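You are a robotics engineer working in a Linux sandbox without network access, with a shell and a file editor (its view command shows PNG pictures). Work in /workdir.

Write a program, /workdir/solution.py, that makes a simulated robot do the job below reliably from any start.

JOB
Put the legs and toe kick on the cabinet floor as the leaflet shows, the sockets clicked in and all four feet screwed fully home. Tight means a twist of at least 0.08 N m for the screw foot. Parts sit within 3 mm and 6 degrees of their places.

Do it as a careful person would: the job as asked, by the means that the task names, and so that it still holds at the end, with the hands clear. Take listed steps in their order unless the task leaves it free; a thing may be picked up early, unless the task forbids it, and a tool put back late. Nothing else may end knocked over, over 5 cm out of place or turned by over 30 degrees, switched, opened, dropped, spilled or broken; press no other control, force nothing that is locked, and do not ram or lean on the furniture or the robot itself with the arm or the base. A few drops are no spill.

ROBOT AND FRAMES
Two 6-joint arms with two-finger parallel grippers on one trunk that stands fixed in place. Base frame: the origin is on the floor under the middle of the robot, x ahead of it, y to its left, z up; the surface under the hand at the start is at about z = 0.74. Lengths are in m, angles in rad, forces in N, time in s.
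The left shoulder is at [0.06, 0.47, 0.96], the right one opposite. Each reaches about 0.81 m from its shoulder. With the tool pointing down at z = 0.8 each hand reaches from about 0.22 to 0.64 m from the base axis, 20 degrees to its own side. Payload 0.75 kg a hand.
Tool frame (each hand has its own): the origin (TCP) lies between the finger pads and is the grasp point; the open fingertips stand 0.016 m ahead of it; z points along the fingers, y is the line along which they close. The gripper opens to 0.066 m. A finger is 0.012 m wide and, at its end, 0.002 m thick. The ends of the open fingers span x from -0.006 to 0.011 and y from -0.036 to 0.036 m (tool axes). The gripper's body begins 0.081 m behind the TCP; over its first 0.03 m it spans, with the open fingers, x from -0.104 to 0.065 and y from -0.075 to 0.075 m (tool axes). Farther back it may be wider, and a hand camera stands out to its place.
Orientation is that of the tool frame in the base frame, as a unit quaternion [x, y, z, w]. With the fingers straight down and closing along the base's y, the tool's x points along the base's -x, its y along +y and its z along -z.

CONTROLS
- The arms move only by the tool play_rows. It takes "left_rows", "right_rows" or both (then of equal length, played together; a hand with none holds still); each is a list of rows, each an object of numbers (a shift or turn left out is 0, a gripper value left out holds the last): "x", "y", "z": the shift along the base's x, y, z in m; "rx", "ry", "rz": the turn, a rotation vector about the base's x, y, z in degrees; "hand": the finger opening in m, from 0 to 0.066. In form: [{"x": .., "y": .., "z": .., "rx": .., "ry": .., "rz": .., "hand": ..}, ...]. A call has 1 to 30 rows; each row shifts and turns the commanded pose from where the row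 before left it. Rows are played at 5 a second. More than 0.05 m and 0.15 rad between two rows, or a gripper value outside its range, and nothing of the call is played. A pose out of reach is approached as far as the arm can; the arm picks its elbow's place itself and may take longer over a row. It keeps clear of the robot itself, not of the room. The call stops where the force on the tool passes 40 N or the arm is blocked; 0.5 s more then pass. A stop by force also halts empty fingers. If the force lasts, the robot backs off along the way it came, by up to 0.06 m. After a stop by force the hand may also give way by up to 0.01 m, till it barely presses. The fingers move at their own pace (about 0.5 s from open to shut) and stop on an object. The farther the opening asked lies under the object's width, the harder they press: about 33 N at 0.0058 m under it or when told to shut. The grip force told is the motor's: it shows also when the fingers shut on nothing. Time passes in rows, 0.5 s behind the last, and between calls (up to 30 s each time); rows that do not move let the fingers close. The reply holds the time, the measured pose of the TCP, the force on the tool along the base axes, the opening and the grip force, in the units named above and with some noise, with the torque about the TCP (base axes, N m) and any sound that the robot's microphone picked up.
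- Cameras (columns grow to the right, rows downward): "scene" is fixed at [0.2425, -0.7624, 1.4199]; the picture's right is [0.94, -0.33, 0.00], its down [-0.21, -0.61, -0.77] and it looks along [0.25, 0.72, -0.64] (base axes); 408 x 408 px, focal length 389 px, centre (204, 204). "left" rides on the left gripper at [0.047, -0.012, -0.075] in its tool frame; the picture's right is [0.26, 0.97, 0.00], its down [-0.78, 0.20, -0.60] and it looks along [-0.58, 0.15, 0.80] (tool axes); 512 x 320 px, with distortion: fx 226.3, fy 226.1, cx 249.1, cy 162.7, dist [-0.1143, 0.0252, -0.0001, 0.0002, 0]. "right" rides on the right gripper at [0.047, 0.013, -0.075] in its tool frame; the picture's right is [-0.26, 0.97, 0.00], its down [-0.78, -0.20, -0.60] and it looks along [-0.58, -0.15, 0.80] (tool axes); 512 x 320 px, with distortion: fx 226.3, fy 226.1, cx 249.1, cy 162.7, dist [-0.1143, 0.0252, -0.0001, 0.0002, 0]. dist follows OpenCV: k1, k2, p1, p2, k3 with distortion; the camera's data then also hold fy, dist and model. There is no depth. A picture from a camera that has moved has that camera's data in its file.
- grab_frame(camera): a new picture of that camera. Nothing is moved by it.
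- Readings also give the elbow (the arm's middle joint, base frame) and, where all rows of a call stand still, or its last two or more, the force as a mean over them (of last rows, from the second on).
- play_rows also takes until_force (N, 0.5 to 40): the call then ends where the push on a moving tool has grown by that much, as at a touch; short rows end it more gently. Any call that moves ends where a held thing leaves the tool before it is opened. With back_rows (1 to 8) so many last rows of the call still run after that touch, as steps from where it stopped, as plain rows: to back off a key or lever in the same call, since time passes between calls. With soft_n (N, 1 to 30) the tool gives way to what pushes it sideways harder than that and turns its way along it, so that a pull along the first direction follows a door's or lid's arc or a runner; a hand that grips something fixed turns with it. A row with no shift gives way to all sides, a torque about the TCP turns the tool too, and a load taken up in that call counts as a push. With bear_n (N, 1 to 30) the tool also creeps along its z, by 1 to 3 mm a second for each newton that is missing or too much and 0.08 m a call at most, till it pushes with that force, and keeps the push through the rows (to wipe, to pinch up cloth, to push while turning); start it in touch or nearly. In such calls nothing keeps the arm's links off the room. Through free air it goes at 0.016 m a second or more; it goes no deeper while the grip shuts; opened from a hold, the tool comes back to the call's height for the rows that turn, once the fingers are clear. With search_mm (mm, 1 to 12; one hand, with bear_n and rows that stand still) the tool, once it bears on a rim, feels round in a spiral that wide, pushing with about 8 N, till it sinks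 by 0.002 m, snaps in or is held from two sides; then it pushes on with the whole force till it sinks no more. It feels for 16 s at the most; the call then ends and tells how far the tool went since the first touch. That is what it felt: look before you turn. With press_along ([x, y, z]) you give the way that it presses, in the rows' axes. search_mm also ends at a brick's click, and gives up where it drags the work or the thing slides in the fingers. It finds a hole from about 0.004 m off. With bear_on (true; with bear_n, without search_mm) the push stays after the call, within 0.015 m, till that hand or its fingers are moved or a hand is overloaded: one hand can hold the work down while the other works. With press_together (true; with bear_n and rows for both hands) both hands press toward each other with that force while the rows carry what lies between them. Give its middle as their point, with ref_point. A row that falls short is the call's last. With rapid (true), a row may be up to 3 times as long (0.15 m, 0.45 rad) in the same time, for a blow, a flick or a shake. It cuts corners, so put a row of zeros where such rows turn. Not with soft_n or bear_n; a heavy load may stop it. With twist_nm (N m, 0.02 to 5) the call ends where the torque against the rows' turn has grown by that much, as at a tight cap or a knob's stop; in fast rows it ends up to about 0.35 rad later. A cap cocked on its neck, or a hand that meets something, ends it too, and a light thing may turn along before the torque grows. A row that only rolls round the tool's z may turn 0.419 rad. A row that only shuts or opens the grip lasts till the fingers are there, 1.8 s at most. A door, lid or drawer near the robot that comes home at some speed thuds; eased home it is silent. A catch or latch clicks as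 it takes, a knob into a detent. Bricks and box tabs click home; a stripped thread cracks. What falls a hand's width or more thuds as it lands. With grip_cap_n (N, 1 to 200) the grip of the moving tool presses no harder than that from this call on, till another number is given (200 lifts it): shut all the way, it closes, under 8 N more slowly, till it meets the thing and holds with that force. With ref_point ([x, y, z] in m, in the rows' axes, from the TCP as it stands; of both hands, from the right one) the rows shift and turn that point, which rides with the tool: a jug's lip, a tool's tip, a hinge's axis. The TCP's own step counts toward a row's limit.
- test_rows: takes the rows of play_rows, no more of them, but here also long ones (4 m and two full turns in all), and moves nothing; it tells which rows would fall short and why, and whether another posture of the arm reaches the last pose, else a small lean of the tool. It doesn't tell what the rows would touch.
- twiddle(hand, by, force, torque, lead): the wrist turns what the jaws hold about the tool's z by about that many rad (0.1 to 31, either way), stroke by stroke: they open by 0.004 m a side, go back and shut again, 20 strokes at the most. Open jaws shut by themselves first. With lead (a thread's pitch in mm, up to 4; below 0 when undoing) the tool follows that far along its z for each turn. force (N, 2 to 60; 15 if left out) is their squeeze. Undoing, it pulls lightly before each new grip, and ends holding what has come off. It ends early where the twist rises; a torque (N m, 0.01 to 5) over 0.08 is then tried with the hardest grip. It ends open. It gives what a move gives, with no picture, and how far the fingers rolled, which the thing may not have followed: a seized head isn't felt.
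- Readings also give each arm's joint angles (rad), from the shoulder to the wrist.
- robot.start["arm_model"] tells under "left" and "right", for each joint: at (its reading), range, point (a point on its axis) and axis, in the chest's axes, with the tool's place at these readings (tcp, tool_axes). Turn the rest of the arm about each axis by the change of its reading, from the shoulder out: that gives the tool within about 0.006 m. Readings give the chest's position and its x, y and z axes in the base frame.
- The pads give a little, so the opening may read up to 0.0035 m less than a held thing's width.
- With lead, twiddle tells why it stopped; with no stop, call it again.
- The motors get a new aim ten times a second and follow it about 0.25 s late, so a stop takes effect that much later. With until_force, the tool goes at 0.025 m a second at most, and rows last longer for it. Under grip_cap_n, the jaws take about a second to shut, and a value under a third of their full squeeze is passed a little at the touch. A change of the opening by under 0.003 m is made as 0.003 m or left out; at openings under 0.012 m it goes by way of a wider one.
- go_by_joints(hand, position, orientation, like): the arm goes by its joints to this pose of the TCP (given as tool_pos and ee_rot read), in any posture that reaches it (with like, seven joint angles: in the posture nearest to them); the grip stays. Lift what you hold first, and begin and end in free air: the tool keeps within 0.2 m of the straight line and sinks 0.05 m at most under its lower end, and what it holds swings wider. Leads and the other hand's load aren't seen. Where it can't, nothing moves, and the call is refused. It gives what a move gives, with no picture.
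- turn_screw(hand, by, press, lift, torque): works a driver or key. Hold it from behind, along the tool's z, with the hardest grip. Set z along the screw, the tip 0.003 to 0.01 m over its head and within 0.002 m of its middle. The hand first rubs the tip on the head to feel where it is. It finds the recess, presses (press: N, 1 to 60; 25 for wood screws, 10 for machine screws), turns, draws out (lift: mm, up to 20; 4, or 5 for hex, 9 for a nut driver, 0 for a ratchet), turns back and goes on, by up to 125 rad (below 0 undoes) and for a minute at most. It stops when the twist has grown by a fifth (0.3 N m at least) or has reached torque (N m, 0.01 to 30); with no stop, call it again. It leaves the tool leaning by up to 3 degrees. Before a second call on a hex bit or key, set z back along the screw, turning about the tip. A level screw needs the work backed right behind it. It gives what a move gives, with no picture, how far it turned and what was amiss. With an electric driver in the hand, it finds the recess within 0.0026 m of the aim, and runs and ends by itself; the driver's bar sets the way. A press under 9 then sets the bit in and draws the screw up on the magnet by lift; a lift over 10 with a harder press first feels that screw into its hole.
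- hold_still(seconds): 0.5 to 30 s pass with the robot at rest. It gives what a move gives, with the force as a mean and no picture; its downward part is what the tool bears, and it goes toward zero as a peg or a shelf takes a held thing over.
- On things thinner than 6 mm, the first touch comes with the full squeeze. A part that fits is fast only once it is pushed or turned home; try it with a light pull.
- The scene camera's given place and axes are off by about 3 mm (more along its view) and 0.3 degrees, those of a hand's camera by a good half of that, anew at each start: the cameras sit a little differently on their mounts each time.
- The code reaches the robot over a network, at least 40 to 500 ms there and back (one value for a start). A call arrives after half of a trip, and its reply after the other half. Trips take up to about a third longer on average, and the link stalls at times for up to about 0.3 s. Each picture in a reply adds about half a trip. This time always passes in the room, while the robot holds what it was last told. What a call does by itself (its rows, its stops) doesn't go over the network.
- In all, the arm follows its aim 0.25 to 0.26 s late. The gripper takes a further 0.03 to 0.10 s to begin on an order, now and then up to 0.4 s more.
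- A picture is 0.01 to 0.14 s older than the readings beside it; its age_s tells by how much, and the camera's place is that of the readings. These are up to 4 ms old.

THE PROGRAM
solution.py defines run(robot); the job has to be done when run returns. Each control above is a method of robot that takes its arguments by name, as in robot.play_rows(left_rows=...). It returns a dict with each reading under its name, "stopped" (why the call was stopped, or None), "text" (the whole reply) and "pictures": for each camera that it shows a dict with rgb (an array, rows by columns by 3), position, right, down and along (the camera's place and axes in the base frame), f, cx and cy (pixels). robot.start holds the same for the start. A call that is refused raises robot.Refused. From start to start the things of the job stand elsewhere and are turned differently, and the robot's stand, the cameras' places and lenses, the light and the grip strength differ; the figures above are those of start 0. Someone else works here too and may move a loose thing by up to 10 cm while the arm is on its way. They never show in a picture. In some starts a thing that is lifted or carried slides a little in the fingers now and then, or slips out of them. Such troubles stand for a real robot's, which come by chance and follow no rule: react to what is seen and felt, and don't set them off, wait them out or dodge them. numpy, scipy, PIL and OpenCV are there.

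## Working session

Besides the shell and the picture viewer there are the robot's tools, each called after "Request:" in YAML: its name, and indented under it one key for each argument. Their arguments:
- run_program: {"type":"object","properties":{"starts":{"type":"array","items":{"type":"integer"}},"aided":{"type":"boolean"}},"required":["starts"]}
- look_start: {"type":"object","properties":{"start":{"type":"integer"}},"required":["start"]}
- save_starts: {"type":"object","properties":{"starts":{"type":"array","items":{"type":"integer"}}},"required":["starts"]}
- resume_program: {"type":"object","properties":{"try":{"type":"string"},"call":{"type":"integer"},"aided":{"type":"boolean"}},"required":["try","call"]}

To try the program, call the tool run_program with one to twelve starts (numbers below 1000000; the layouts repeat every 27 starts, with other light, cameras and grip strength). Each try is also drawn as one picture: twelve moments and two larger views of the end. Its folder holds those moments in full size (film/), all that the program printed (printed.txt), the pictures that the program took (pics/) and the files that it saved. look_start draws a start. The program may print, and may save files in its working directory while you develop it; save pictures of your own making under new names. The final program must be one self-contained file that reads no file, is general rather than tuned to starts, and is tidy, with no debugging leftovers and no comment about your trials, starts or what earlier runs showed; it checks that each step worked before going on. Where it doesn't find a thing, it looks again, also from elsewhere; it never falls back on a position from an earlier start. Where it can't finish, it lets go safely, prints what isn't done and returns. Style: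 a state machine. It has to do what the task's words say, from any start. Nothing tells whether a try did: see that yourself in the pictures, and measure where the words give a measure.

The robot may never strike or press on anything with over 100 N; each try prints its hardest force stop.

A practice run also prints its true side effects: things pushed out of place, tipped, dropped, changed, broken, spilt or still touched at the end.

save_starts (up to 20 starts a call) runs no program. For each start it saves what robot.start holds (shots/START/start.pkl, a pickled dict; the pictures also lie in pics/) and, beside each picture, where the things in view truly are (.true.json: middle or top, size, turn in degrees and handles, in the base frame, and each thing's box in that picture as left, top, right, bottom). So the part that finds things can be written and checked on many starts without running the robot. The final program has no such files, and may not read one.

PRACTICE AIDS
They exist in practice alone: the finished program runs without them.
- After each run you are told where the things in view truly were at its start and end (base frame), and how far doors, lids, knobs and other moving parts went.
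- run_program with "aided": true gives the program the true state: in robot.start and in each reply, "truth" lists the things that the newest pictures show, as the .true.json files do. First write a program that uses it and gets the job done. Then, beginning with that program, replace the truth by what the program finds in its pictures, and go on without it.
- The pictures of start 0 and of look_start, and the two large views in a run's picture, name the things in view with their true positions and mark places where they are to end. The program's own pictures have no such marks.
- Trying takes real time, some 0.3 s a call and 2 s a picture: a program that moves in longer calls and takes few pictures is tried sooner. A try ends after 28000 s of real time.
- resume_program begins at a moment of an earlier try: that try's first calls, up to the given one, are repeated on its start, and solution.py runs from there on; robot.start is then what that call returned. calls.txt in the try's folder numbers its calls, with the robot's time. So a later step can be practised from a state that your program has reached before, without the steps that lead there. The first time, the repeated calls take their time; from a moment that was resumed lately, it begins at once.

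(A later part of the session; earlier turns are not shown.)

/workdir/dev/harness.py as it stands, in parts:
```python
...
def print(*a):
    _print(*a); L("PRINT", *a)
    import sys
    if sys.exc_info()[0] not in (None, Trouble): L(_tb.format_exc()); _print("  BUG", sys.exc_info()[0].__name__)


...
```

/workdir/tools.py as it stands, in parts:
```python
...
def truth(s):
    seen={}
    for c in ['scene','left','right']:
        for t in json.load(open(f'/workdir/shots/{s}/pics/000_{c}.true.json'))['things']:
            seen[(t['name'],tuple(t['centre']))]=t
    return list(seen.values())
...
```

```bash
cd /workdir; sed -n 201,400p src/60_plan.py; cat src/80_job.py
```

```text
        reach, turn = worst_reach(arms, goal), abs(wrap(goal.yaw - start.yaw))
        if reach < EASY_REACH - 0.005 and scene.within_table(goal @ HOLES).min() > 0.025:
            options.append((40 * max(reach - 0.53, 0) + 2 * length(goal.p - start.p) + turn + abs(lean) + (yaw > 0), goal))
    standing = [thing for thing in scene.movable() if thing.pose.p[2] < TABLE + 0.009] + [scene.rack]
    needed = [min(scene.floor.distance(thing.skin).min() - 0.002, 0.02) for thing in standing]
    best = (np.inf, None, None)
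    for cost, goal in sorted(options, key=lambda option: option[0]):
        if cost >= best[0]:
            break
        way = floor_way(start, goal)
        blockers = [thing for thing, least in zip(standing, needed)
                    if FLOOR.distance(np.array([pose.inverse @ thing.skin for pose in way])).min() < least]
        if scene.rack not in blockers and cost + 0.6 * len(blockers) < best[0]:
            best = (cost + 0.6 * len(blockers), way, blockers)
    return best[1:]


def plan_handle(scene, arms, way):
    """(arm, hole, grasp in the floor's frame) of a socket by which the floor can be led along a way."""
    options = []
    for arm, hole, turn in product(arms, range(4), TURNS):
        if (SOCKET, hole) in scene.placed:
            grasp = scene.seat(SOCKET, hole) @ Pose([0, 0, 0], rot_z(turn)) @ part_grasp(SOCKET)
            costs = [effort(arm, scene.floor.pose @ grasp, OPEN, scene.things(but_hole=hole))]
            costs += [effort(arm, pose @ grasp, OPEN, scene.movable()) for pose in way[::-3]]
            if max(costs) < np.inf:
                rolls = [arm.chain.solve(pose @ grasp)[5] for pose in [scene.floor.pose] + way]
                if abs(np.diff(rolls)).max() < 1:
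                    options.append((max(costs) + 1 - unit(HOLES[hole]) @ grasp.R[:, 0], arm, hole, grasp))
    return min(options, key=lambda option: option[0])[1:] if options else None


def kick_grasp(along, tilt, flip=0.0, lean=0.0):
    """A tool pose on the board's top edge: tilted in the board's plane, leaning out of it.

    A leaning hand goes deeper, since the edge comes down as the board turns in line with the fingers.
    """
    height = (KICK.height - 0.012) * (1 + np.cos(lean)) / 2
    return Pose([along, 0, height], rot_x(lean) @ rot_y(-tilt) @ rot_z(flip) @ DOWN)


def ring_grasp(ring, slope, spin, flip):
    """A tool pose across one of the rings, sloping from its axis away from the board."""
    return Pose(RINGS.pieces[ring].middle, rot_z(spin) @ rot_x(-slope) @ rot_z(np.pi / 2 + flip) @ DOWN)


def by_ring(grasp):
    return grasp.p[1] > RING_OFFSET / 2


def kick_opening(grasp):
    """On the board it is narrow, to stay clear of the rings, but wider for a hand that leans."""
    return OPEN if by_ring(grasp) else round(KICK_OPENING + 0.03 * abs(grasp.R[1, 2]), 3)


def kick_effort(arm, pose, grasp, things):
    tool = pose @ grasp
    body = tool @ np.vstack([piece.skin for piece in hand_shape(KICK_OPENING).pieces[4:]])
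    if arm.chain.joints(tool) is None or gap(body, [Thing(KICK, pose)]) < LEAST_GAP:
        return np.inf
    return effort(arm, tool, kick_opening(grasp), things + [Thing(BOARD if by_ring(grasp) else RINGS, pose)])


def hanging_grasps(scene, arms):
    """(effort, arm, grasp) for the balanced grasps by which the toe kick can be lowered over the legs."""
    seat, things = scene.floor.pose @ KICK_SEAT, scene.things(but=scene.kick)
    options = [(kick_effort(arm, seat, grasp, things) + abs(tilt), arm, grasp) for arm in arms
               for tilt, flip in product(np.radians(np.arange(-40, 41, 10)), (0, np.pi))
               for grasp in [kick_grasp(0, tilt, flip)]]
    return sorted([option for option in options if option[0] < np.inf], key=lambda option: option[0])


def plan_hanging(scene, grasps, pose):
    """The best of these (effort, arm, grasp) that also takes the toe kick from a pose."""
    things = scene.things(but=scene.kick)
    options = [(cost + kick_effort(arm, pose, grasp, things), arm, grasp) for cost, arm, grasp in grasps]
    return min([option for option in options if option[0] < 3], key=lambda option: option[0], default=None)


def kick_picks(scene, arms, alongs, leans):
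    """(effort, arm, grasp, grasp once the board has come in line with the fingers), the best first."""
    picks, things = [], scene.things(but=scene.kick)
    for arm, along, tilt, flip, lean in product(arms, both_ways(alongs), np.radians(np.arange(-60, 61, 10)),
                                                (0, np.pi), np.radians(both_ways(leans))):
        grasp = kick_grasp(along, tilt, flip, lean)
        cost = kick_effort(arm, scene.kick.pose, grasp, things) + 12 * abs(along) + abs(tilt) + 12 * lean ** 2
        if cost < np.inf:
            picks.append((cost, arm, grasp, kick_grasp(along, tilt, flip) if abs(lean) > 0.1 else grasp))
    return sorted(picks, key=lambda pick: pick[0])


def ring_picks(scene, arms):
    """The same for taking a toe kick that lies on its face by one of its rings."""
    picks, things = [], scene.things(but=scene.kick)
    for arm, ring, slope, spin, flip in product(arms, (0, 1), np.radians([30, 45, 60]), np.radians(both_ways([0, 15, 30])),
                                                (0, np.pi)):
        grasp = ring_grasp(ring, slope, spin, flip)
        cost = kick_effort(arm, scene.kick.pose, grasp, things) + abs(spin) + slope
        if cost < np.inf:
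            picks.append((cost, arm, grasp, grasp))
    return sorted(picks, key=lambda pick: pick[0])


def plan_kick_slide(scene, picks):
    """(effort, arm, grasp, grasp once shut, way) that draws the toe kick lengthwise, by its end, to an arm's side.

    The way's last pose lies so much nearer that the hand can stand the board upright there.
    """
    fixed = [scene.floor] + scene.built()
    for cost, arm, grasp, held in picks:
        outward, shoulder = unit(grasp.p * [1, 0, 0]), scene.kick.pose.inverse @ arm.chain.shoulder.p
        way = [scene.kick.pose @ Pose(outward * step) for step in np.arange(0, shoulder @ outward - 0.19, 0.01)]
        if len(way) < 4 or any(kick_effort(arm, pose, grasp, fixed) == np.inf for pose in way[::-3]):
            continue
        for nearer in np.arange(0, 0.1, 0.01):
            rest = way[-1] @ Pose([0, np.sign(shoulder[1]) * nearer, 0])
            if nearer and gap(over(rest, 0.02) @ KICK.skin, fixed + [scene.rack]) < LEAST_GAP:
                break
            if scene.within_table(rest @ KICK.skin).min() > 0.02 and (
                    held is grasp or kick_effort(arm, rest, held, fixed) < STRAINED):
                return cost + 1, arm, grasp, held, way + [rest]
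    return None


def plan_kick_move(scene, arms, picks, keep_out):
    """(arm, grasp, grasp once shut, resting pose, things in the way) to carry the toe kick to where it is easy to take."""
    kick, fixed, options = scene.kick, [scene.floor] + scene.built(), []
    grasps = hanging_grasps(scene, arms)
    for x, y, yaw in product(np.arange(0.28, 0.6, 0.015), np.arange(-0.45, 0.46, 0.03), TURNS):
        pose = upright(x, y, yaw=yaw)
        ends = pose @ KICK.skin[[0, len(KICK.pieces[0].skin) - 1]]
        reach = min(reach_to(arm, pose.p) for arm in arms)
        if scene.within_table(ends).min() > 0.03 and ends[:, 0].max() < 0.64 and reach < 0.66:
            options.append((3 * length(pose.p - kick.pose.p) + 0.4 * abs(wrap(yaw - kick.pose.yaw))
                            + 8 * max(reach - 0.55, 0), pose))
    best = (np.inf,)
    for cost, pose in sorted(options, key=lambda option: option[0]):
        if cost >= best[0]:
            break
        skin = pose @ KICK.skin
        if min(thing.distance(skin).min() for thing in [scene.floor, scene.rack, *keep_out]) < 0.016:
            continue
        blockers = [thing for thing in scene.loose if thing.distance(skin).min() < 0.02]
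        others = fixed + [thing for thing in scene.loose if thing not in blockers]
        cost += 1.5 * len(blockers)
        if cost >= best[0] or min(thing.distance(skin).min() for thing in fixed) < 0.016:
            continue
        setting = [(extra - picks[0][0] + kick_effort(arm, pose, held, others), arm, grasp, held)
                   for extra, arm, grasp, held in picks[:4]]
        extra, arm, grasp, held = min(setting, key=lambda option: option[0])
        if cost + extra < best[0]:
            cost += extra + min([more + kick_effort(taker, pose, final, others) for more, taker, final in grasps],
                                default=0)
            if cost < best[0]:
                best = (cost, arm, grasp, held, pose, blockers)
    return best[1:] or None


def watching_posts(scene, arm):
    """Two tool poses, on the arm's own side of the floor, from which its camera sees the front legs."""
    middle, posts = scene.floor.pose @ HOLES[:2].mean(0) + [0, 0.05 * arm.side, 0], []
    for bearing in np.radians([65, 115]):
        away = np.array([np.cos(bearing), arm.side * np.sin(bearing), 0])
        place = middle * [1, 1, 0] + 0.23 * away + 0.98 * UP
        posts.append(Pose(place, rot_z(np.arctan2(-away[1], -away[0])) @ rot_y(-0.6) @ DOWN))
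    return posts


def route(arm, goal, things, margin):
    """Joint paths (up, across, down) that take the hand and its load to a goal, as low as is clear."""
    start, chain, body = arm.pose, arm.chain, arm.body

    def raised(pose, z):
        inward = unit((chain.shoulder.p - pose.p) * [1, 1, 0])
        for pull in np.arange(0, 0.15, 0.005):
            higher = pose.shifted(max(z - pose.p[2], 0) * UP + pull * inward)
            if chain.joints(higher, ELBOW_ON_THE_WAY) is not None:
                return higher
        return pose

    def room(path):
        return gap(np.array([chain.pose(q) @ body for q in path]), things)

    def shaft(low, high):
        return [chain.solve(low.nudged(low.way_to(high) * t)) for t in np.linspace(0, 1, 2 + int(length(high.p - low.p) / 0.02))]

    best = (-np.inf, None)
    for z in np.arange(min(start.p[2], goal.p[2]) if arm.carried else OVER_PARTS, 1.07, 0.012):
        up, down = shaft(start, raised(start, z)), shaft(goal, raised(goal, z))[::-1]
        level = list(np.linspace(up[-1], down[0], 2 + int(abs(down[0] - up[-1]).max() / 0.05)))
        spare = min(room(level) - margin, room(up) - min(margin, room(up[:1]) - 0.003),
                    room(down) - min(margin, room(down[-1:]) - 0.003))
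        best = max(best, (spare, up[1:] + up[-1:] * 2 + level[1:] + level[-1:] * 2 + down[1:]), key=lambda b: b[0])
        if spare >= 0:
            break
    if best[0] < LEAST_GAP - margin:
        raise Trouble(f"the {arm.name} hand has no clear way")
    return best[1]


# ---------------------------------------------------------------- the state machine

class State(Enum):
    CALIBRATE = auto()
    SOCKETS = auto()
    LEGS = auto()
    KICK = auto()
    FEET = auto()
    CHECK = auto()
    RECOVER = auto()
    GIVE_UP = auto()
    DONE = auto()


class Job(Worker):
    """Each state's method does one piece of work and returns the next state."""

    MOST_TROUBLES, MOST_STEPS = 14, 90

    def __init__(self, robot):
        super().__init__(robot)
        self.state, self.troubles, self.steps = State.CALIBRATE, 0, 0

    def run(self):
        while self.state is not State.DONE:
            self.step()

    def step(self):
        handler = getattr(self, "on_" + self.state.name.lower())
        self.steps += 1
        try:
            self.state = handler()
        except Exception as trouble:   # also a refused call, or a picture that nothing can be made of
            print(f"{self.state.name}: {trouble}")
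            self.troubles += 1
            self.state = State.RECOVER
        if self.state is not State.DONE and (self.troubles > self.MOST_TROUBLES or self.steps > self.MOST_STEPS):
            self.state = State.GIVE_UP

    def next_stage(self):
        """The first of the leaflet's steps that is not finished."""
        scene = self.scene
        for unfinished, state in ((scene.open_holes(SOCKET), State.SOCKETS), (scene.open_holes(LEG), State.LEGS),
                                  (not scene.kick_down, State.KICK), (len(scene.tight) < 4, State.FEET)):
            if unfinished:
                return state
        return State.CHECK

    def on_calibrate(self):
        self.take_stock(self.calibrate())
        return self.next_stage()

    def on_sockets(self):
        self.work_on(SOCKET)
        return self.next_stage()

    def on_legs(self):
        self.work_on(LEG)
        return self.next_stage()

    def on_kick(self):
        if self.scene.kick_hung:
            self.check_kick()
        elif self.scene.kick is None:
            raise Trouble("the toe kick is not found")
        elif not self.bring_floor_near():
            plan = plan_hanging(self.scene, hanging_grasps(self.scene, self.arms), self.scene.kick.pose)
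            if plan is None:
                self.stage_kick()
            else:
                _, arm, grasp = plan
                self.pick_kick(arm, grasp, grasp)
                self.hang_kick(arm)
        return self.next_stage()

    def on_feet(self):
        loose = [hole for hole in range(4) if (FOOT, hole) in self.scene.placed and hole not in self.scene.tight]
        if loose:
            self.screw(self.arm_for(loose[0]), loose[0])
        else:
            self.work_on(FOOT)
        return self.next_stage()

    def on_check(self):
        """Look over the finished work and take the hands away."""
        scene = self.scene
        for arm in sorted(self.arms, key=lambda arm: abs(arm.pose.p[1])):
            self.use(arm)
            views = self.watch(arm)
            for hole in range(4):
                if self.arm_for(hole) is arm and not self.is_home(views, hole):
                    scene.tight.remove(hole)
            self.park(arm)
        if len(scene.tight) < 4:
            raise Trouble("a foot is not fully home")
        return State.DONE

    def on_recover(self):
        for arm in self.arms:
            self.free_hand(arm)
        if self.scene.floor is None:
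            return State.CALIBRATE
        self.take_stock()
        return self.next_stage()

    def on_give_up(self):
        """Set down what is held, take the hands away and tell what is left to do."""
        for arm, action in product(self.arms, (self.free_hand, self.lay_down, self.park)):
            with suppress(Exception):
                action(arm)
        scene = self.scene
        left = [f"{len(scene.open_holes(part))} {part.name}(s) not in place" for part in PARTS if scene.open_holes(part)]
        left += ["toe kick not in place"] * (not scene.kick_down)
        left += [f"{4 - len(scene.tight)} foot(s) not tight"] * (len(scene.tight) < 4)
        print("Not done:", ", ".join(left or ["the last look over the work"]))
        return State.DONE

    # ------------------------------------------------------------ choosing what to do

    def free_hand(self, arm):
        """Get a hand away from the work, empty; what it carries goes back to where it was taken."""
        if not arm.carried:
            if arm.pose.p[2] < TABLE + 0.2:
                self.let_go(arm)
            return arm.engage()
        arm.move(over(arm.pose, 0.02), step=0.008, rest=1)
        if arm.carried.shape is KICK:
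            return self.stand_kick(arm, self.origin[1])
        return self.set_down(arm, *self.origin, checked=False)

    def lay_down(self, arm):
        """Lower what a hand still holds on to whatever is under it."""
        if arm.carried:
            arm.lower(over(arm.pose, TABLE - (arm.pose @ arm.body)[:, 2].min()), np.zeros(3))
            self.let_go(arm)

    def arm_for(self, hole):
        return min(self.arms, key=lambda arm: reach_to(arm, self.scene.floor.pose @ HOLES[hole]))

    def work_on(self, part):
        """Put in one part of a kind, or do what has to come first."""
        scene = self.scene
        spots = {hole: scene.floor.pose @ HOLES[hole] for hole in scene.open_holes(part)}
        holes = [hole for hole, spot in spots.items() if reach_to(self.arm_for(hole), spot) < EASY_REACH + 0.01]
        if (part is not SOCKET or not holes) and self.bring_floor_near():
            return None
        loose = [thing for thing in scene.loose if thing.shape is part]
        if not loose:
            raise Trouble(f"a {part.name} is not found")
        pairs = sorted(product(loose, holes or spots), key=lambda pair: length(pair[0].pose.p - spots[pair[1]]))
        for thing, hole in pairs:
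            arm = self.arm_for(hole)
            cost, tool = best_turn(arm, thing.pose, part_grasp(part), scene.things(but=thing))
            if cost < 2:
                self.pick(arm, thing, tool)
                return self.insert(arm, hole)
        for thing, hole in pairs:
            plan = plan_move(scene, self.arms, thing, self.arm_for(hole), spots[hole])
            if plan:
                return self.move_part(thing, *plan)
        if self.bring_floor_near():
            return None
        for thing in loose:
            blockers, room = in_the_way(scene, self.arms, thing)
            if blockers:
                return self.move_aside(blockers, room)
        raise Trouble(f"no {part.name} can be reached")

    def bring_floor_near(self):
        """Do one thing toward having all holes in easy reach; False if they already are."""
        scene = self.scene
        if worst_reach(self.arms, scene.floor.pose) < EASY_REACH + 0.01:
            return False
        way, blockers = plan_floor(scene, self.arms)
        if blockers:
            self.move_aside(blockers, [Thing(FLOOR, pose) for pose in way[::-2]])
            return True
        handle = way and plan_handle(scene, self.arms, way)
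        if not handle:
            raise Trouble("the cabinet floor cannot be brought into reach")
        self.lead_floor(*handle, way)
        return True

    def move_aside(self, blockers, keep_out):
        for thing in blockers:
            plan = thing.shape is not KICK and plan_move(self.scene, self.arms, thing, keep_out=keep_out)
            if plan:
                return self.move_part(thing, *plan)
        if self.scene.kick not in blockers:
            raise Trouble("a part that is in the way cannot be moved")
        return self.stage_kick(keep_out)

    def stage_kick(self, keep_out=()):
        """Bring the toe kick toward a place where a hand can take it by its middle, or make room for that.

        A far toe kick is drawn by its end or taken aslant; where it stands square, it may be in
        the rack, which lets it lean only a little.
        """
        scene = self.scene
        standing = stands(scene.kick.pose)
        square = standing and abs(wrap(scene.kick.pose.yaw + np.pi / 2)) < 0.05
        for leans in ((0, 5), (0, 5, 12, 18, 25, 32, 40)):
            picks = kick_picks(scene, self.arms, (0, 0.025, 0.045, 0.06), leans)
            slide = standing and plan_kick_slide(scene, kick_picks(scene, self.arms, [0.147], leans))
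            if (picks or slide) if square else (picks and picks[0][0] < STRAINED):
                break
        if slide and (not picks or slide[0] < picks[0][0]):
            lane = [Thing(KICK, pose) for pose in slide[-1][::-3]]
            blockers = [thing for thing in scene.loose if gap(thing.skin + 0.02 * UP, lane) < 0.008]
            return self.move_aside(blockers, lane) if blockers else self.slide_kick(*slide[1:])
        if not picks and not standing:
            picks = ring_picks(scene, self.arms)
        plan = picks and plan_kick_move(scene, self.arms, picks, keep_out)
        if not plan:
            raise Trouble("the toe kick cannot be brought into reach")
        arm, grasp, held, place, blockers = plan
        if blockers:
            return self.move_aside(blockers, [Thing(KICK, place)])
        self.pick_kick(arm, grasp, held)
        return self.stand_kick(arm, place)


def run(robot):
    Job(robot).run()
```

```bash
cd /workdir; cat src/70_skills.py
```

```text
# ---------------------------------------------------------------- skills

# Looks at the floor for the calibration: height, tilt, spin, lean.
FLOOR_LOOKS = ((1.05, 10, 0), (1.02, 15, 75), (1.0, 25, 150), (0.94, 0, 30), (0.92, 25, 0), (0.98, 10, -20, 20),
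               (1.02, 15, -75), (1.0, 25, -150))
# Looks at an arm's own half of the table: spot, height, tilt, spin.
TABLE_LOOKS = (((0.42, 0.03), 1.05, 10, 0), ((0.62, 0.12), 1.03, 10, -45), ((0.64, 0.30), 1.02, 0, 0),
               ((0.62, 0.44), 1.02, 0, 50), ((0.40, 0.42), 1.04, -15, 0), ((0.38, 0.28), 1.02, 0, 60))
OTHER_LOOKS = (((0.66, 0.0), 1.02, 20, 20), ((0.70, 0.22), 1.0, 10, 70), ((0.56, 0.50), 1.02, 0, -70),
               ((0.32, 0.50), 1.02, -10, -60), ((0.30, 0.12), 1.02, 0, 90))
TABLE_SPOTS = lattice(np.arange(0.2, 0.8, 0.004), np.arange(-0.62, 0.62, 0.004), [TABLE])
FLOOR_DOUBT = (0.004, 0.004, 0.001, 0.004, 0.004, 0.02)
# Offsets to try in turn where a thing does not go in.
SEARCH = [0.0004 * max(n - 1, 0) * rot_z(2.4 * n)[0] for n in range(8)]
KICK_SLANT = 0.07
ROLL_RANGE = 2.8
SCREWING_HEIGHT = FOOT.height + 0.002
TIGHT = 0.1


class Worker:
    """The two arms, the scene as they know it, and what they can do in it."""

    def __init__(self, robot):
        self.robot, self.scene = robot, Scene()
        self.arms = [Arm(robot, "left"), Arm(robot, "right")]
        self.origin = None   # poses of the tool and of the carried thing when that was taken

    # ------------------------------------------------------------ getting about

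    def other(self, arm):
        return self.arms[arm is self.arms[0]]

    def travel(self, arm, goal, opening=OPEN):
        """Take a hand and its load to a pose, clear of all known things."""
        things = self.scene.things() if self.scene.floor else []
        for _ in range(5):
            if arm.adrift:
                arm.engage()
            path = route(arm, goal, things, 0.016 if arm.carried else 0.03)
            if not arm.follow(path, rest=1, hand=None if arm.carried else opening):
                return
        raise Trouble(f"the {arm.name} arm is held up")

    def park(self, arm):
        rest = arm.stance(np.array([0.3, 0.42 * arm.side, 1.02]))
        if length(arm.pose.p - rest.p) > 0.06:
            self.travel(arm, rest)

    def use(self, arm):
        self.park(self.other(arm))

    def approach(self, arm, tool, up):
        """The last way down to a grasp."""
        arm.move(tool.shifted(0.012 * up), step=0.012)
        arm.move(tool, step=0.006, rest=1)
        if arm.settle(tool, within=0.0015) > 0.004:
            raise Trouble(f"the {arm.name} hand did not get to its grasp")

    def grip(self, arm, shape, tool, up=UP):
        """Go to a grasp and shut the fingers; if they catch on something wider, try a little higher."""
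        opening = arm.opening
        for rise in (0, 0.004):
            self.approach(arm, tool.shifted(rise * up), up)
            arm.set_fingers(0.0)
            if abs(arm.opening - shape.grip_width) < 0.004:
                return
            if arm.opening < shape.grip_width:
                break
            arm.set_fingers(min(opening, OPEN))
        raise Trouble(f"the {arm.name} hand missed the {shape.name}")

    def let_go(self, arm):
        arm.carried = None
        arm.set_fingers(KICK_OPENING if arm.opening < 0.02 else OPEN)
        path = next(filter(None, (arm.line(arm.pose, over(arm.pose, HOVER * share)) for share in (1, 0.6, 0.3))), [])
        arm.follow(path, rest=1)

    # ------------------------------------------------------------ looking

    def look(self, arm):
        return View(arm, self.robot.grab_frame(camera=arm.name)["pictures"][arm.name])

    def look_round(self, looks):
        views = []
        for arm in sorted(self.arms, key=lambda arm: abs(arm.pose.p[1])):
            self.use(arm)
            for (x, y), *angles in looks:
                self.travel(arm, arm.viewpoint((x, y * arm.side), *angles))
                views.append(self.look(arm))
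        return views

    def calibrate(self):
        """Look at the floor in many postures and work out the errors of both arms."""
        sightings, floor = [], None
        for arm in self.arms:
            self.use(arm)
            for number, angles in enumerate(FLOOR_LOOKS):
                target = [0.41, 0, 0] if floor is None else floor.p
                self.travel(arm, arm.viewpoint(target + 0.03 * arm.side * np.array([0, 1, 0]), *angles))
                view = self.look(arm)
                guess = floor if sightings and sightings[-1][0].arm is arm else spot_floor([view])
                fit = fit_floor(view, guess)
                if fit.share > 0.7 and fit.count > 60:
                    sightings.append((view, fit))
                    floor = calibrate(self.arms, sightings, guess if floor is None else floor)
            if sum(view.arm is arm for view, _ in sightings) < len(FLOOR_LOOKS) - 2:
                raise Trouble("the cabinet floor was not seen well")
        views = [view for view, _ in sightings]
        for view in views:
            view.update()
        self.scene.floor = Thing(FLOOR, floor)
        behind = (floor @ FLOOR.skin)[:, 0].max()
        self.scene.rack = Thing(Shape("rack", [Box([0, -0.16, 0], [0.09, 0.16, 0.03])]), upright(behind + 0.002, floor.p[1]))
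        return views

    def take_stock(self, views=()):
        """Find the floor, the toe kick and all loose parts; what is missing is sought from elsewhere."""
        views = list(views)
        for looks in (TABLE_LOOKS, OTHER_LOOKS):
            views += self.look_round(looks)
            if self.read_scene(views):
                return

    def read_scene(self, views):
        """Bring the scene up to date from these pictures; tells whether everything was found."""
        scene = self.scene
        scene.table = scene.table or spot_table(views)
        for guess in (lambda: scene.floor.pose, lambda: spot_floor(views)):
            scene.floor.pose = guess()
            sights = floor_sights(views, scene.floor.pose, scene.built(), [])
            fit = Fit(sights, scene.floor.pose, LEVEL_TWISTS, (0.01, 0.01, 0.05), (8, 5, 3, 2))
            if fit.share > 0.55:
                scene.floor.pose = fit.pose
                break
        else:
            return False
        complete, scene.kick, scene.loose = True, None, []
        if not scene.kick_hung and not scene.open_holes(LEG):
            scene.kick_hung = spot_hung_kick(scene.floor.pose @ KICK_SEAT, views) is not None
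        if not scene.kick_hung:
            pose = spot_kick(views, scene.built())
            scene.kick, complete = pose and Thing(KICK, pose), pose is not None
        for (below, part), hole in product(zip(PARTS, PARTS[1:]), range(4)):
            if (below, hole) in scene.placed and spot_parts(part, views, [], scene.mounted(part, hole).pose.p[None], 1):
                scene.placed.add((part, hole))
        in_holes = [scene.mounted(SOCKET, hole).pose.p + 0.004 * UP for hole in scene.open_holes(SOCKET)]
        others, spots = scene.built() + scene.movable(), np.vstack([scene.supports(TABLE_SPOTS)] + in_holes)
        for part in PARTS:
            wanted = len(scene.open_holes(part))
            found = spot_parts(part, views, others, spots, wanted)
            scene.loose += found
            complete &= len(found) == wanted
        return complete

    def see_floor(self, view):
        """The floor's pose as this view has it, which is what counts for the hand that took it."""
        scene = self.scene
        fit = fit_floor(view, scene.floor.pose, scene.built(), scene.movable(), FLOOR_DOUBT)
        if fit.share < 0.6 or fit.count < 25:
            raise Trouble("the cabinet floor is not where it was")
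        scene.floor.pose = level(fit.pose)
        return fit.pose

    def see_carried(self, view):
        carried = view.arm.carried
        pose = fit_carried(view, carried)
        if pose is None:
            raise Trouble(f"the {carried.shape.name} sits badly in the hand")
        carried.pose = pose

    def check_surroundings(self, view, place):
        """Make sure that no unknown part stands near a place."""
        spots = self.scene.supports(place + lattice(*[np.arange(-0.06, 0.061, 0.004)] * 2, [0]))
        for part in PARTS:
            if spot_parts(part, [view], self.scene.built() + self.scene.movable(), spots, 1):
                raise Trouble(f"a {part.name} has been moved")

    # ------------------------------------------------------------ small parts

    def pick(self, arm, thing, tool):
        scene, grasp = self.scene, thing.pose.inverse @ tool
        self.use(arm)
        for _ in range(3):
            self.travel(arm, lookout(thing.pose @ grasp))
            view, others = self.look(arm), scene.built() + scene.movable(but=thing)
            spots = thing.pose.p + lattice(*[np.arange(-0.024, 0.025, 0.002)] * 2, [0])
            found = spot_parts(thing.shape, [view], others, spots, 1, least=0.2)
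            if not found:
                raise Trouble(f"the {thing.shape.name} is not where it was")
            moved, thing.pose = length(found[0].pose.p - thing.pose.p), found[0].pose
            if moved < 0.008:
                break
            if effort(arm, thing.pose @ grasp, OPEN, scene.things(but=thing)) == np.inf:
                raise Trouble(f"the {thing.shape.name} needs another grasp")
        self.check_surroundings(view, thing.pose.p)
        if grasp.R[2, 2] > -0.95:
            self.travel(arm, over(thing.pose @ grasp, 0.03))
        self.grip(arm, thing.shape, thing.pose @ grasp)
        scene.loose.remove(thing)
        arm.carried = Thing(thing.shape, arm.pose.inverse @ thing.pose)
        self.origin = thing.pose @ grasp, thing.pose
        arm.move(over(arm.pose, 0.02), step=0.01)

    def presenting(self, arm, place):
        """The tool pose that stands the carried part at a place, turned no more than needed."""
        part = arm.pose @ arm.carried.pose
        return Pose(place.p, matrix_of(np.cross(part.R[:, 2], place.R[:, 2])) @ part.R) @ arm.carried.pose.inverse

    def set_down(self, arm, tool, place, checked=True):
        self.travel(arm, over(tool, 0.02))
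        view = self.look(arm)
        if checked:
            self.see_carried(view)
            view.cover(Thing(arm.carried.shape, view.tool @ arm.carried.pose))
            self.check_surroundings(view, place.p)
        else:
            arm.carried.pose = fit_carried(view, arm.carried) or arm.carried.pose
        tool, part = self.presenting(arm, place), arm.carried.shape
        arm.move(over(tool, 0.008), step=0.008, rest=1)
        arm.lower(over(tool, -0.003), arm.carried.pose.p)
        self.let_go(arm)
        self.scene.loose.append(Thing(part, place))

    def move_part(self, thing, arm, pick, rest):
        place = Pose((rest @ pick.inverse @ thing.pose).p)
        self.pick(arm, thing, pick)
        self.set_down(arm, rest, place)

    def seating(self, arm, part, hole, grasp):
        """The tool pose that holds a part in its seat, turned so that the camera looks across the floor."""
        scene = self.scene
        cost, tool = best_turn(arm, scene.mounted(part, hole).pose, grasp, scene.things(but_hole=hole),
                               scene.floor.pose.R @ unit(HOLES[hole]))
        if cost == np.inf:
            raise Trouble(f"the seat of a {part.name} is out of reach")
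        return tool

    def beside(self, arm, tool):
        """A pose near one over a socket, where a black leg is not seen against the black socket."""
        poses = [tool @ Pose(shift) for shift in ([-0.05, 0, 0], [0, 0.06, 0], [0, -0.06, 0], [-0.03, 0, -0.09])]
        return max((pose for pose in poses + [tool] if arm.chain.joints(pose, ELBOW_STRETCHED) is not None or pose is tool),
                   key=lambda pose: min(gap(pose @ arm.body, self.scene.things()), 0.02))

    def insert(self, arm, hole):
        """Put the carried part into its seat over a hole; a socket is pressed until it clicks."""
        scene, part = self.scene, arm.carried.shape
        seat, depth = scene.seat(part, hole), SEAT_DEPTH[part]
        above = over(self.seating(arm, part, hole, arm.carried.pose.inverse), depth + 0.018)
        for offset in SEARCH:
            if part is LEG:
                self.travel(arm, self.beside(arm, above))
                self.see_carried(self.look(arm))
            self.travel(arm, above)
            view = self.look(arm)
            if part is not LEG:
                self.see_carried(view)
            view.cover(Thing(part, view.tool @ arm.carried.pose))
            tool, tip = self.presenting(arm, self.see_floor(view) @ seat).shifted(offset), arm.carried.pose.p
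            arm.move(over(tool, depth + 0.010), step=0.008, rest=1)
            arm.settle(over(tool, depth + 0.007), tip, tries=2)
            if self.push_home(arm, tool, arm.lower(tool, tip)):
                break
            arm.press(0)
            arm.move(over(tool, depth + 0.016), step=0.008, rest=1)
        else:
            raise Trouble(f"the {part.name} does not go in")
        arm.press(0)
        scene.placed.add((part, hole))
        self.let_go(arm)
        self.check_seated(arm, part, hole)

    def push_home(self, arm, tool, left):
        """Press the carried part down what is left of its way; tells whether it got there."""
        part = arm.carried.shape
        if part is SOCKET:
            arm.heard = ""
            for force in (10, 18, 25, 31):
                if arm.press(force) or "snap" in arm.heard:
                    break
            return "snap" in arm.heard
        if left > SEAT_DEPTH[part] - 0.004:
            return False
        arm.press(5)
        return arm.pose.p[2] - tool.p[2] < 0.004

    def check_seated(self, arm, part, hole):
        """Look whether a part is in its seat, if need be also from farther off."""
        scene, here = self.scene, arm.pose
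        for spin in (None, 0, 70):
            if spin is not None:
                self.travel(arm, arm.viewpoint(scene.floor.pose @ (0.6 * HOLES[hole]), 1.02, 10, spin))
            view = self.look(arm)
            seat = self.see_floor(view) @ scene.seat(part, hole)
            fit = fit_part(part, seat, [view], scene.built(but_hole=hole), (0.002, 0.002, 0.004))
            if fit.share > 0.42 and length(fit.pose.p - seat.p) < 0.005:
                return None if spin is None else self.travel(arm, here)
        if part is not SOCKET and not scene.turned[hole]:
            scene.placed.remove((part, hole))
        raise Trouble(f"the {part.name} is not in its seat")

    def is_home(self, views, hole):
        """Whether these views, placed true to the floor, show a foot at its full depth."""
        seat = self.scene.mounted(FOOT, hole).pose
        fit = best_fit(fit_part(FOOT, over(seat, rise), views, spread=(0.0005, 0.0005, 0.005)) for rise in (0, THREAD_LENGTH))
        return fit.share > 0.35 and abs(fit.pose.p - seat.p)[2] < 0.0035

    def screw(self, arm, hole):
        """Turn a foot home, stroke by stroke. It is pressed down so that its leg does not turn along."""
        scene = self.scene
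        self.use(arm)
        above = over(self.seating(arm, FOOT, hole, part_grasp(FOOT)))
        self.travel(arm, above)
        self.check_seated(arm, FOOT, hole)
        for _ in range(8):
            arm.roll(-ROLL_RANGE)
            seat = scene.mounted(FOOT, hole).pose
            fit = fit_part(FOOT, seat, [self.look(arm)])
            if fit.share < 0.5:
                raise Trouble("a foot is not in its seat")
            shift, lean = (fit.pose.p - seat.p) * [1, 1, 0], matrix_of(np.cross(UP, arm.pose.R[:, 2]))
            scene.floor.pose = scene.floor.pose.shifted(shift)
            self.grip(arm, FOOT, Pose(seat.p + shift + SCREWING_HEIGHT * UP, lean @ arm.pose.R))
            tight = self.stroke(arm, hole)
            self.let_go(arm)
            arm.engage()
            if tight:
                self.travel(arm, above)
                self.check_seated(arm, FOOT, hole)
                scene.tight.add(hole)
                return
        raise Trouble("a foot does not get tight")

    def stroke(self, arm, hole):
        """Turn the gripped foot as far as the wrist goes; tells whether it has become tight."""
        turned, begin = self.scene.turned, arm.q[5]
        stopped = arm.turn_pressing(17 if turned[hole] < THREAD_TURN else 21, [ROLL_RANGE - 0.5], TIGHT)
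        turned[hole] += arm.q[5] - begin
        tight = "torque" in (stopped or "") and turned[hole] > THREAD_TURN - 0.5
        if tight:
            arm.turn_pressing(21, np.linspace(arm.q[5], min(arm.q[5] + 0.6, ROLL_RANGE), 12), 1.25 * TIGHT)
        arm.press(0)
        return tight

    # ------------------------------------------------------------ the floor

    def lead_floor(self, arm, hole, grasp, way):
        """Slide and turn the floor by a socket that is clicked in, for as long as it keeps to the way."""
        scene = self.scene
        self.use(arm)
        self.travel(arm, over(scene.floor.pose @ grasp))
        expected = scene.floor.pose
        seen = self.see_floor(self.look(arm))
        if length(seen.p - expected.p) > 0.01:
            raise Trouble("the cabinet floor has been moved")
        self.grip(arm, SOCKET, seen @ grasp)
        lift = (arm.pose.p[2] + 0.001 - (way[0] @ grasp).p[2]) * UP
        pivot = Pose(HOLES[hole])
        for first in range(0, len(way), 6):
            stopped = arm.follow([arm.chain.solve((pose @ grasp).shifted(lift)) for pose in way[first:first + 6]], rest=2)
            view, expected, fits = self.look(arm), level(arm.pose @ grasp.inverse), []
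            for slip in np.arange(-3, 4) * 0.06:
                scene.floor.pose = expected @ pivot @ Pose([0, 0, 0], rot_z(slip)) @ pivot.inverse
                fits.append(fit_floor(view, scene.floor.pose, scene.built(), spread=FLOOR_DOUBT))
            scene.floor.pose = level(best_fit(fits).pose)
            if stopped or length(scene.floor.pose.p - expected.p) > 0.015:
                break
        arm.press(0)
        self.let_go(arm)
        self.see_floor(self.look(arm))

    # ------------------------------------------------------------ the toe kick

    def grip_kick(self, arm, grasp):
        scene, kick = self.scene, self.scene.kick
        self.use(arm)
        up, others = kick.pose.R @ (-grasp.R[:, 2] if by_ring(grasp) else UP), scene.built() + scene.loose
        views, guesses = [], [kick.pose]
        for pose in (arm.viewpoint(kick.pose @ (grasp.p * [0.6, 0, 0]), 0.98, 10, -20),
                     (kick.pose @ grasp).shifted(HOVER * up)):
            self.travel(arm, pose, kick_opening(grasp) if views else OPEN)
            views.append(self.look(arm))
            fit = fit_kick(guesses, views[-1:], others)
            if fit.share < 0.5:
                raise Trouble("the toe kick is not where it was")
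            lengthwise = (fit.pose.inverse @ fit_kick([fit.pose], views, others).pose.p)[0]
            kick.pose = fit.pose @ Pose([lengthwise, 0, 0])
            guesses.append(kick.pose)
        self.grip(arm, RINGS if by_ring(grasp) else KICK, kick.pose @ grasp, up)

    def pick_kick(self, arm, grasp, held):
        self.grip_kick(arm, grasp)
        if self.scene.floor.distance(self.scene.kick.pose.p) > 0.02:
            self.origin = None, self.scene.kick.pose
        self.scene.kick, arm.carried = None, Thing(KICK, held.inverse)
        arm.move(over(arm.pose, 0.05), step=0.01)

    def slide_kick(self, arm, grasp, held, way):
        kick = self.scene.kick
        self.grip_kick(arm, grasp)
        slid, rest = (kick.pose @ way[0].inverse @ pose for pose in way[-2:])
        stopped = arm.move(over(arm.pose.shifted(slid.p - kick.pose.p), 0.001), step=0.01, rest=2)
        if held is not grasp:
            arm.move(over(rest @ held, 0.004), step=0.005, rest=1)
            arm.lower(over(rest @ held, -0.008), np.zeros(3))
        kick.pose = level(arm.pose @ held.inverse)
        self.let_go(arm)
        if stopped:
            raise Trouble("the toe kick does not slide")

    def stand_kick(self, arm, place):
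        self.origin = tool, _ = place @ arm.carried.pose.inverse, place
        self.travel(arm, over(tool, 0.06))
        arm.move(over(tool, 0.02), step=0.008, rest=1)
        arm.lower(over(tool, -0.01), arm.carried.pose.p)
        self.let_go(arm)
        self.scene.kick = Thing(KICK, place)

    def watch(self, watcher, held=()):
        """Two views of the front legs from the side, placed true to the floor."""
        scene, views = self.scene, []
        for post in sorted(watching_posts(scene, watcher), key=lambda post: length(post.p - watcher.pose.p)):
            if length(watcher.pose.p - post.p) > 0.02:
                self.travel(watcher, post)
            view = self.look(watcher)
            view.cover(Thing(hand_shape(KICK.grip_width), self.other(watcher).pose))
            floor = fit_floor(view, scene.floor.pose, scene.built(), scene.loose + list(held), FLOOR_DOUBT)
            if floor.share < 0.6:
                raise Trouble("the cabinet floor is not where it was")
            view.pose = scene.floor.pose @ floor.pose.inverse @ view.pose
            views.append(view)
        return views

    def watch_kick(self, arm):
        """The pose of the carried toe kick, as the other hand sees it."""
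        swings = [arm.pose @ Pose([0, 0, 0], rot_y(swing)) @ arm.carried.pose for swing in both_ways([0, 0.08, 0.16])]
        fit = fit_raised_kick(swings, self.watch(self.other(arm), [Thing(KICK, arm.pose @ arm.carried.pose)]))
        if fit.share < 0.5:
            raise Trouble("the toe kick sits badly in the hand")
        arm.carried.pose = arm.pose.inverse @ fit.pose
        return fit.pose

    def hang_kick(self, arm):
        """Lower the carried toe kick over the front legs, aslant, so that its rings go on one by one."""
        scene = self.scene
        seat = scene.floor.pose @ KICK_SEAT
        tops = seat @ RING_MOUTHS + KICK_RISE * UP

        def tool(ring, first):
            """The tool pose that puts a ring's mouth on its leg, the first ring being the lower."""
            R = seat.R @ rot_y(KICK_SLANT * np.sign(RING_MOUTHS[first, 0]))
            return Pose(tops[ring] - R @ RING_MOUTHS[ring], R) @ arm.carried.pose.inverse

        first = reach_to(arm, tops).argmin()
        self.travel(arm, over(tool(first, first), 0.02))
        tries = {0: iter(SEARCH), 1: iter(SEARCH)}
        while not (on := (self.watch_kick(arm) @ RING_MOUTHS - tops)[:, 2] < -0.003).all():
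            first = on.argmax() if on.any() else first
            ring = 1 - first if on.any() else first
            offset = next(tries[ring], None)
            if offset is None:
                raise Trouble("the toe kick does not go over the legs")
            goal, tip = tool(ring, first).shifted(offset), arm.carried.pose @ RING_MOUTHS[ring]
            if (arm.pose @ tip - tops[ring])[2] < 0.004:
                arm.move(over(arm.pose, 0.006), step=0.004, rest=1)
            arm.move(over(goal, 0.009), step=0.008, rest=1)
            arm.settle(over(goal, 0.007), tip, tries=2)
            arm.lower(over(goal, -0.008), tip)
        self.seat_kick(arm)

    def seat_kick(self, arm):
        """Bring the toe kick down its legs; after each look it is set upright and centred anew."""
        scene = self.scene
        seat = scene.floor.pose @ KICK_SEAT
        for _ in range(4):
            goal, height = seat @ arm.carried.pose.inverse, (arm.pose @ arm.carried.pose.p - seat.p)[2]
            arm.move(over(goal, np.clip(height, 0.008, KICK_RISE - 0.02)), step=0.004, rest=1)
            arm.lower(over(goal, -0.003), arm.carried.pose.p, 0.007)
            if kick_miss(seat, self.watch_kick(arm)) < 0.0018:
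                break
        arm.press(5)
        arm.press(0)
        scene.kick_hung = True
        self.let_go(arm)

    def check_kick(self):
        """Look whether the toe kick is all the way down its legs; if not, take it again and seat it."""
        scene = self.scene
        seat = scene.floor.pose @ KICK_SEAT
        watcher = min(self.arms, key=lambda arm: min(length(post.p - arm.pose.p) for post in watching_posts(scene, arm)))
        self.use(watcher)
        pose = spot_hung_kick(seat, self.watch(watcher))
        if pose is None:
            scene.kick_hung = False
            raise Trouble("the toe kick is not on the legs")
        scene.kick_down = kick_miss(seat, pose) < 0.0026
        if not scene.kick_down:
            (_, arm, grasp), local = hanging_grasps(scene, self.arms)[0], scene.floor.pose.inverse @ pose
            self.use(arm)
            self.travel(arm, over(pose @ grasp), KICK_OPENING)
            self.grip(arm, KICK, self.see_floor(self.look(arm)) @ local @ grasp)
            scene.kick_hung, arm.carried = False, Thing(KICK, grasp.inverse)
            self.seat_kick(arm)
```

```bash
cd /workdir; cat tools.py | head -40; python - <<'E'
from tools import *
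for n in range(27):
    T=truth(n)
    f=[t for t in T if t['name']=='cabinet floor'][0]; k=[t for t in T if t['name']=='toe kick'][0]
    P=np.array([t['centre'][:2] for t in T if t['name'] in('cabinet leg','leg socket','screw foot')])
    print(n,'floor',np.round(f['centre'][:2],3),round(f['yaw']),'kick',np.round(k['centre'][:2],3),round(k['yaw']),'parts x',P[:,0].min().round(2),P[:,0].max().round(2),'y',P[:,1].min().round(2),P[:,1].max().round(2),len(P))
E
```

```text
import pickle, json, numpy as np, cv2
from PIL import Image
def load(s): return pickle.load(open(f'/workdir/shots/{s}/start.pkl','rb'))
def truth(s):
    seen={}
    for c in ['scene','left','right']:
        for t in json.load(open(f'/workdir/shots/{s}/pics/000_{c}.true.json'))['things']:
            seen[(t['name'],tuple(t['centre']))]=t
    return list(seen.values())
def up(img,k,box=None,interp=cv2.INTER_CUBIC):
    if box: img=img[box[1]:box[3],box[0]:box[2]]
    return cv2.resize(img,None,fx=k,fy=k,interpolation=interp)
def save(img,name): Image.fromarray(img).save('/workdir/v/'+name)
0 floor [0.408 0.037] -101 kick [0.617 0.027] 88 parts x 0.3 0.72 y -0.43 0.45 12
1 floor [0.411 0.032] -94 kick [0.621 0.02 ] -90 parts x 0.3 0.7 y -0.36 0.45 12
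2 floor [ 0.465 -0.06 ] -93 kick [ 0.671 -0.13 ] -90 parts x 0.36 0.7 y -0.52 0.34 12
3 floor [0.399 0.023] -89 kick [0.621 0.02 ] -90 parts x 0.33 0.62 y -0.35 0.45 12
4 floor [ 0.411 -0.057] 4 kick [ 0.629 -0.038] 92 parts x 0.28 0.69 y -0.44 0.42 12
5 floor [ 0.417 -0.014] -86 kick [0.621 0.02 ] -90 parts x 0.35 0.64 y -0.34 0.45 12
6 floor [ 0.41  -0.066] -89 kick [ 0.621 -0.08 ] -90 parts x 0.3 0.66 y -0.52 0.32 12
7 floor [ 0.421 -0.152] -87 kick [ 0.621 -0.13 ] -90 parts x 0.28 0.64 y -0.52 0.23 12
8 floor [0.462 0.031] -90 kick [0.662 0.107] 98 parts x 0.36 0.62 y -0.42 0.45 12
9 floor [ 0.425 -0.055] -88 kick [ 0.621 -0.08 ] -90 parts x 0.31 0.62 y -0.44 0.34 12
10 floor [0.47 0.07] -90 kick [0.671 0.07 ] -90 parts x 0.36 0.64 y -0.39 0.47 12
11 floor [ 0.416 -0.05 ] -87 kick [ 0.621 -0.08 ] -90 parts x 0.31 0.69 y -0.52 0.36 12
12 floor [0.402 0.027] -91 kick [ 0.587 -0.008] -90 parts x 0.33 0.66 y -0.4 0.42 12
13 floor [0.423 0.09 ] -84 kick [0.621 0.07 ] -90 parts x 0.32 0.65 y -0.26 0.53 12
14 floor [ 0.416 -0.041] -93 kick [ 0.621 -0.03 ] -90 parts x 0.31 0.67 y -0.37 0.41 12
15 floor [ 0.47  -0.055] -101 kick [ 0.671 -0.08 ] -90 parts x 0.34 0.7 y -0.4 0.39 12
16 floor [ 0.426 -0.073] -89 kick [ 0.621 -0.08 ] -90 parts x 0.3 0.74 y -0.52 0.29 12
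17 floor [ 0.485 -0.049] -91 kick [ 0.716 -0.093] -83 parts x 0.35 0.72 y -0.47 0.4 12
18 floor [ 0.421 -0.095] -96 kick [0.662 0.181] -107 parts x 0.32 0.61 y -0.46 0.34 12
19 floor [ 0.391 -0.079] -90 kick [ 0.621 -0.08 ] -90 parts x 0.3 0.6 y -0.45 0.39 12
20 floor [ 0.42 -0.08] -90 kick [ 0.621 -0.08 ] -90 parts x 0.31 0.65 y -0.51 0.28 11
21 floor [ 0.344 -0.004] -87 kick [ 0.611 -0.042] 93 parts x 0.29 0.64 y -0.41 0.42 12
22 floor [ 0.413 -0.048] -94 kick [ 0.621 -0.08 ] -90 parts x 0.3 0.6 y -0.52 0.34 12
23 floor [ 0.399 -0.019] -94 kick [0.621 0.02 ] -90 parts x 0.32 0.66 y -0.38 0.44 12
24 floor [ 0.413 -0.007] -86 kick [ 0.621 -0.03 ] -90 parts x 0.32 0.69 y -0.45 0.42 12
25 floor [ 0.412 -0.08 ] -2 kick [ 0.621 -0.03 ] -90 parts x 0.31 0.66 y -0.43 0.38 12
26 floor [ 0.406 -0.077] -92 kick [0.639 0.01 ] 87 parts x 0.31 0.72 y -0.54 0.3 12
```

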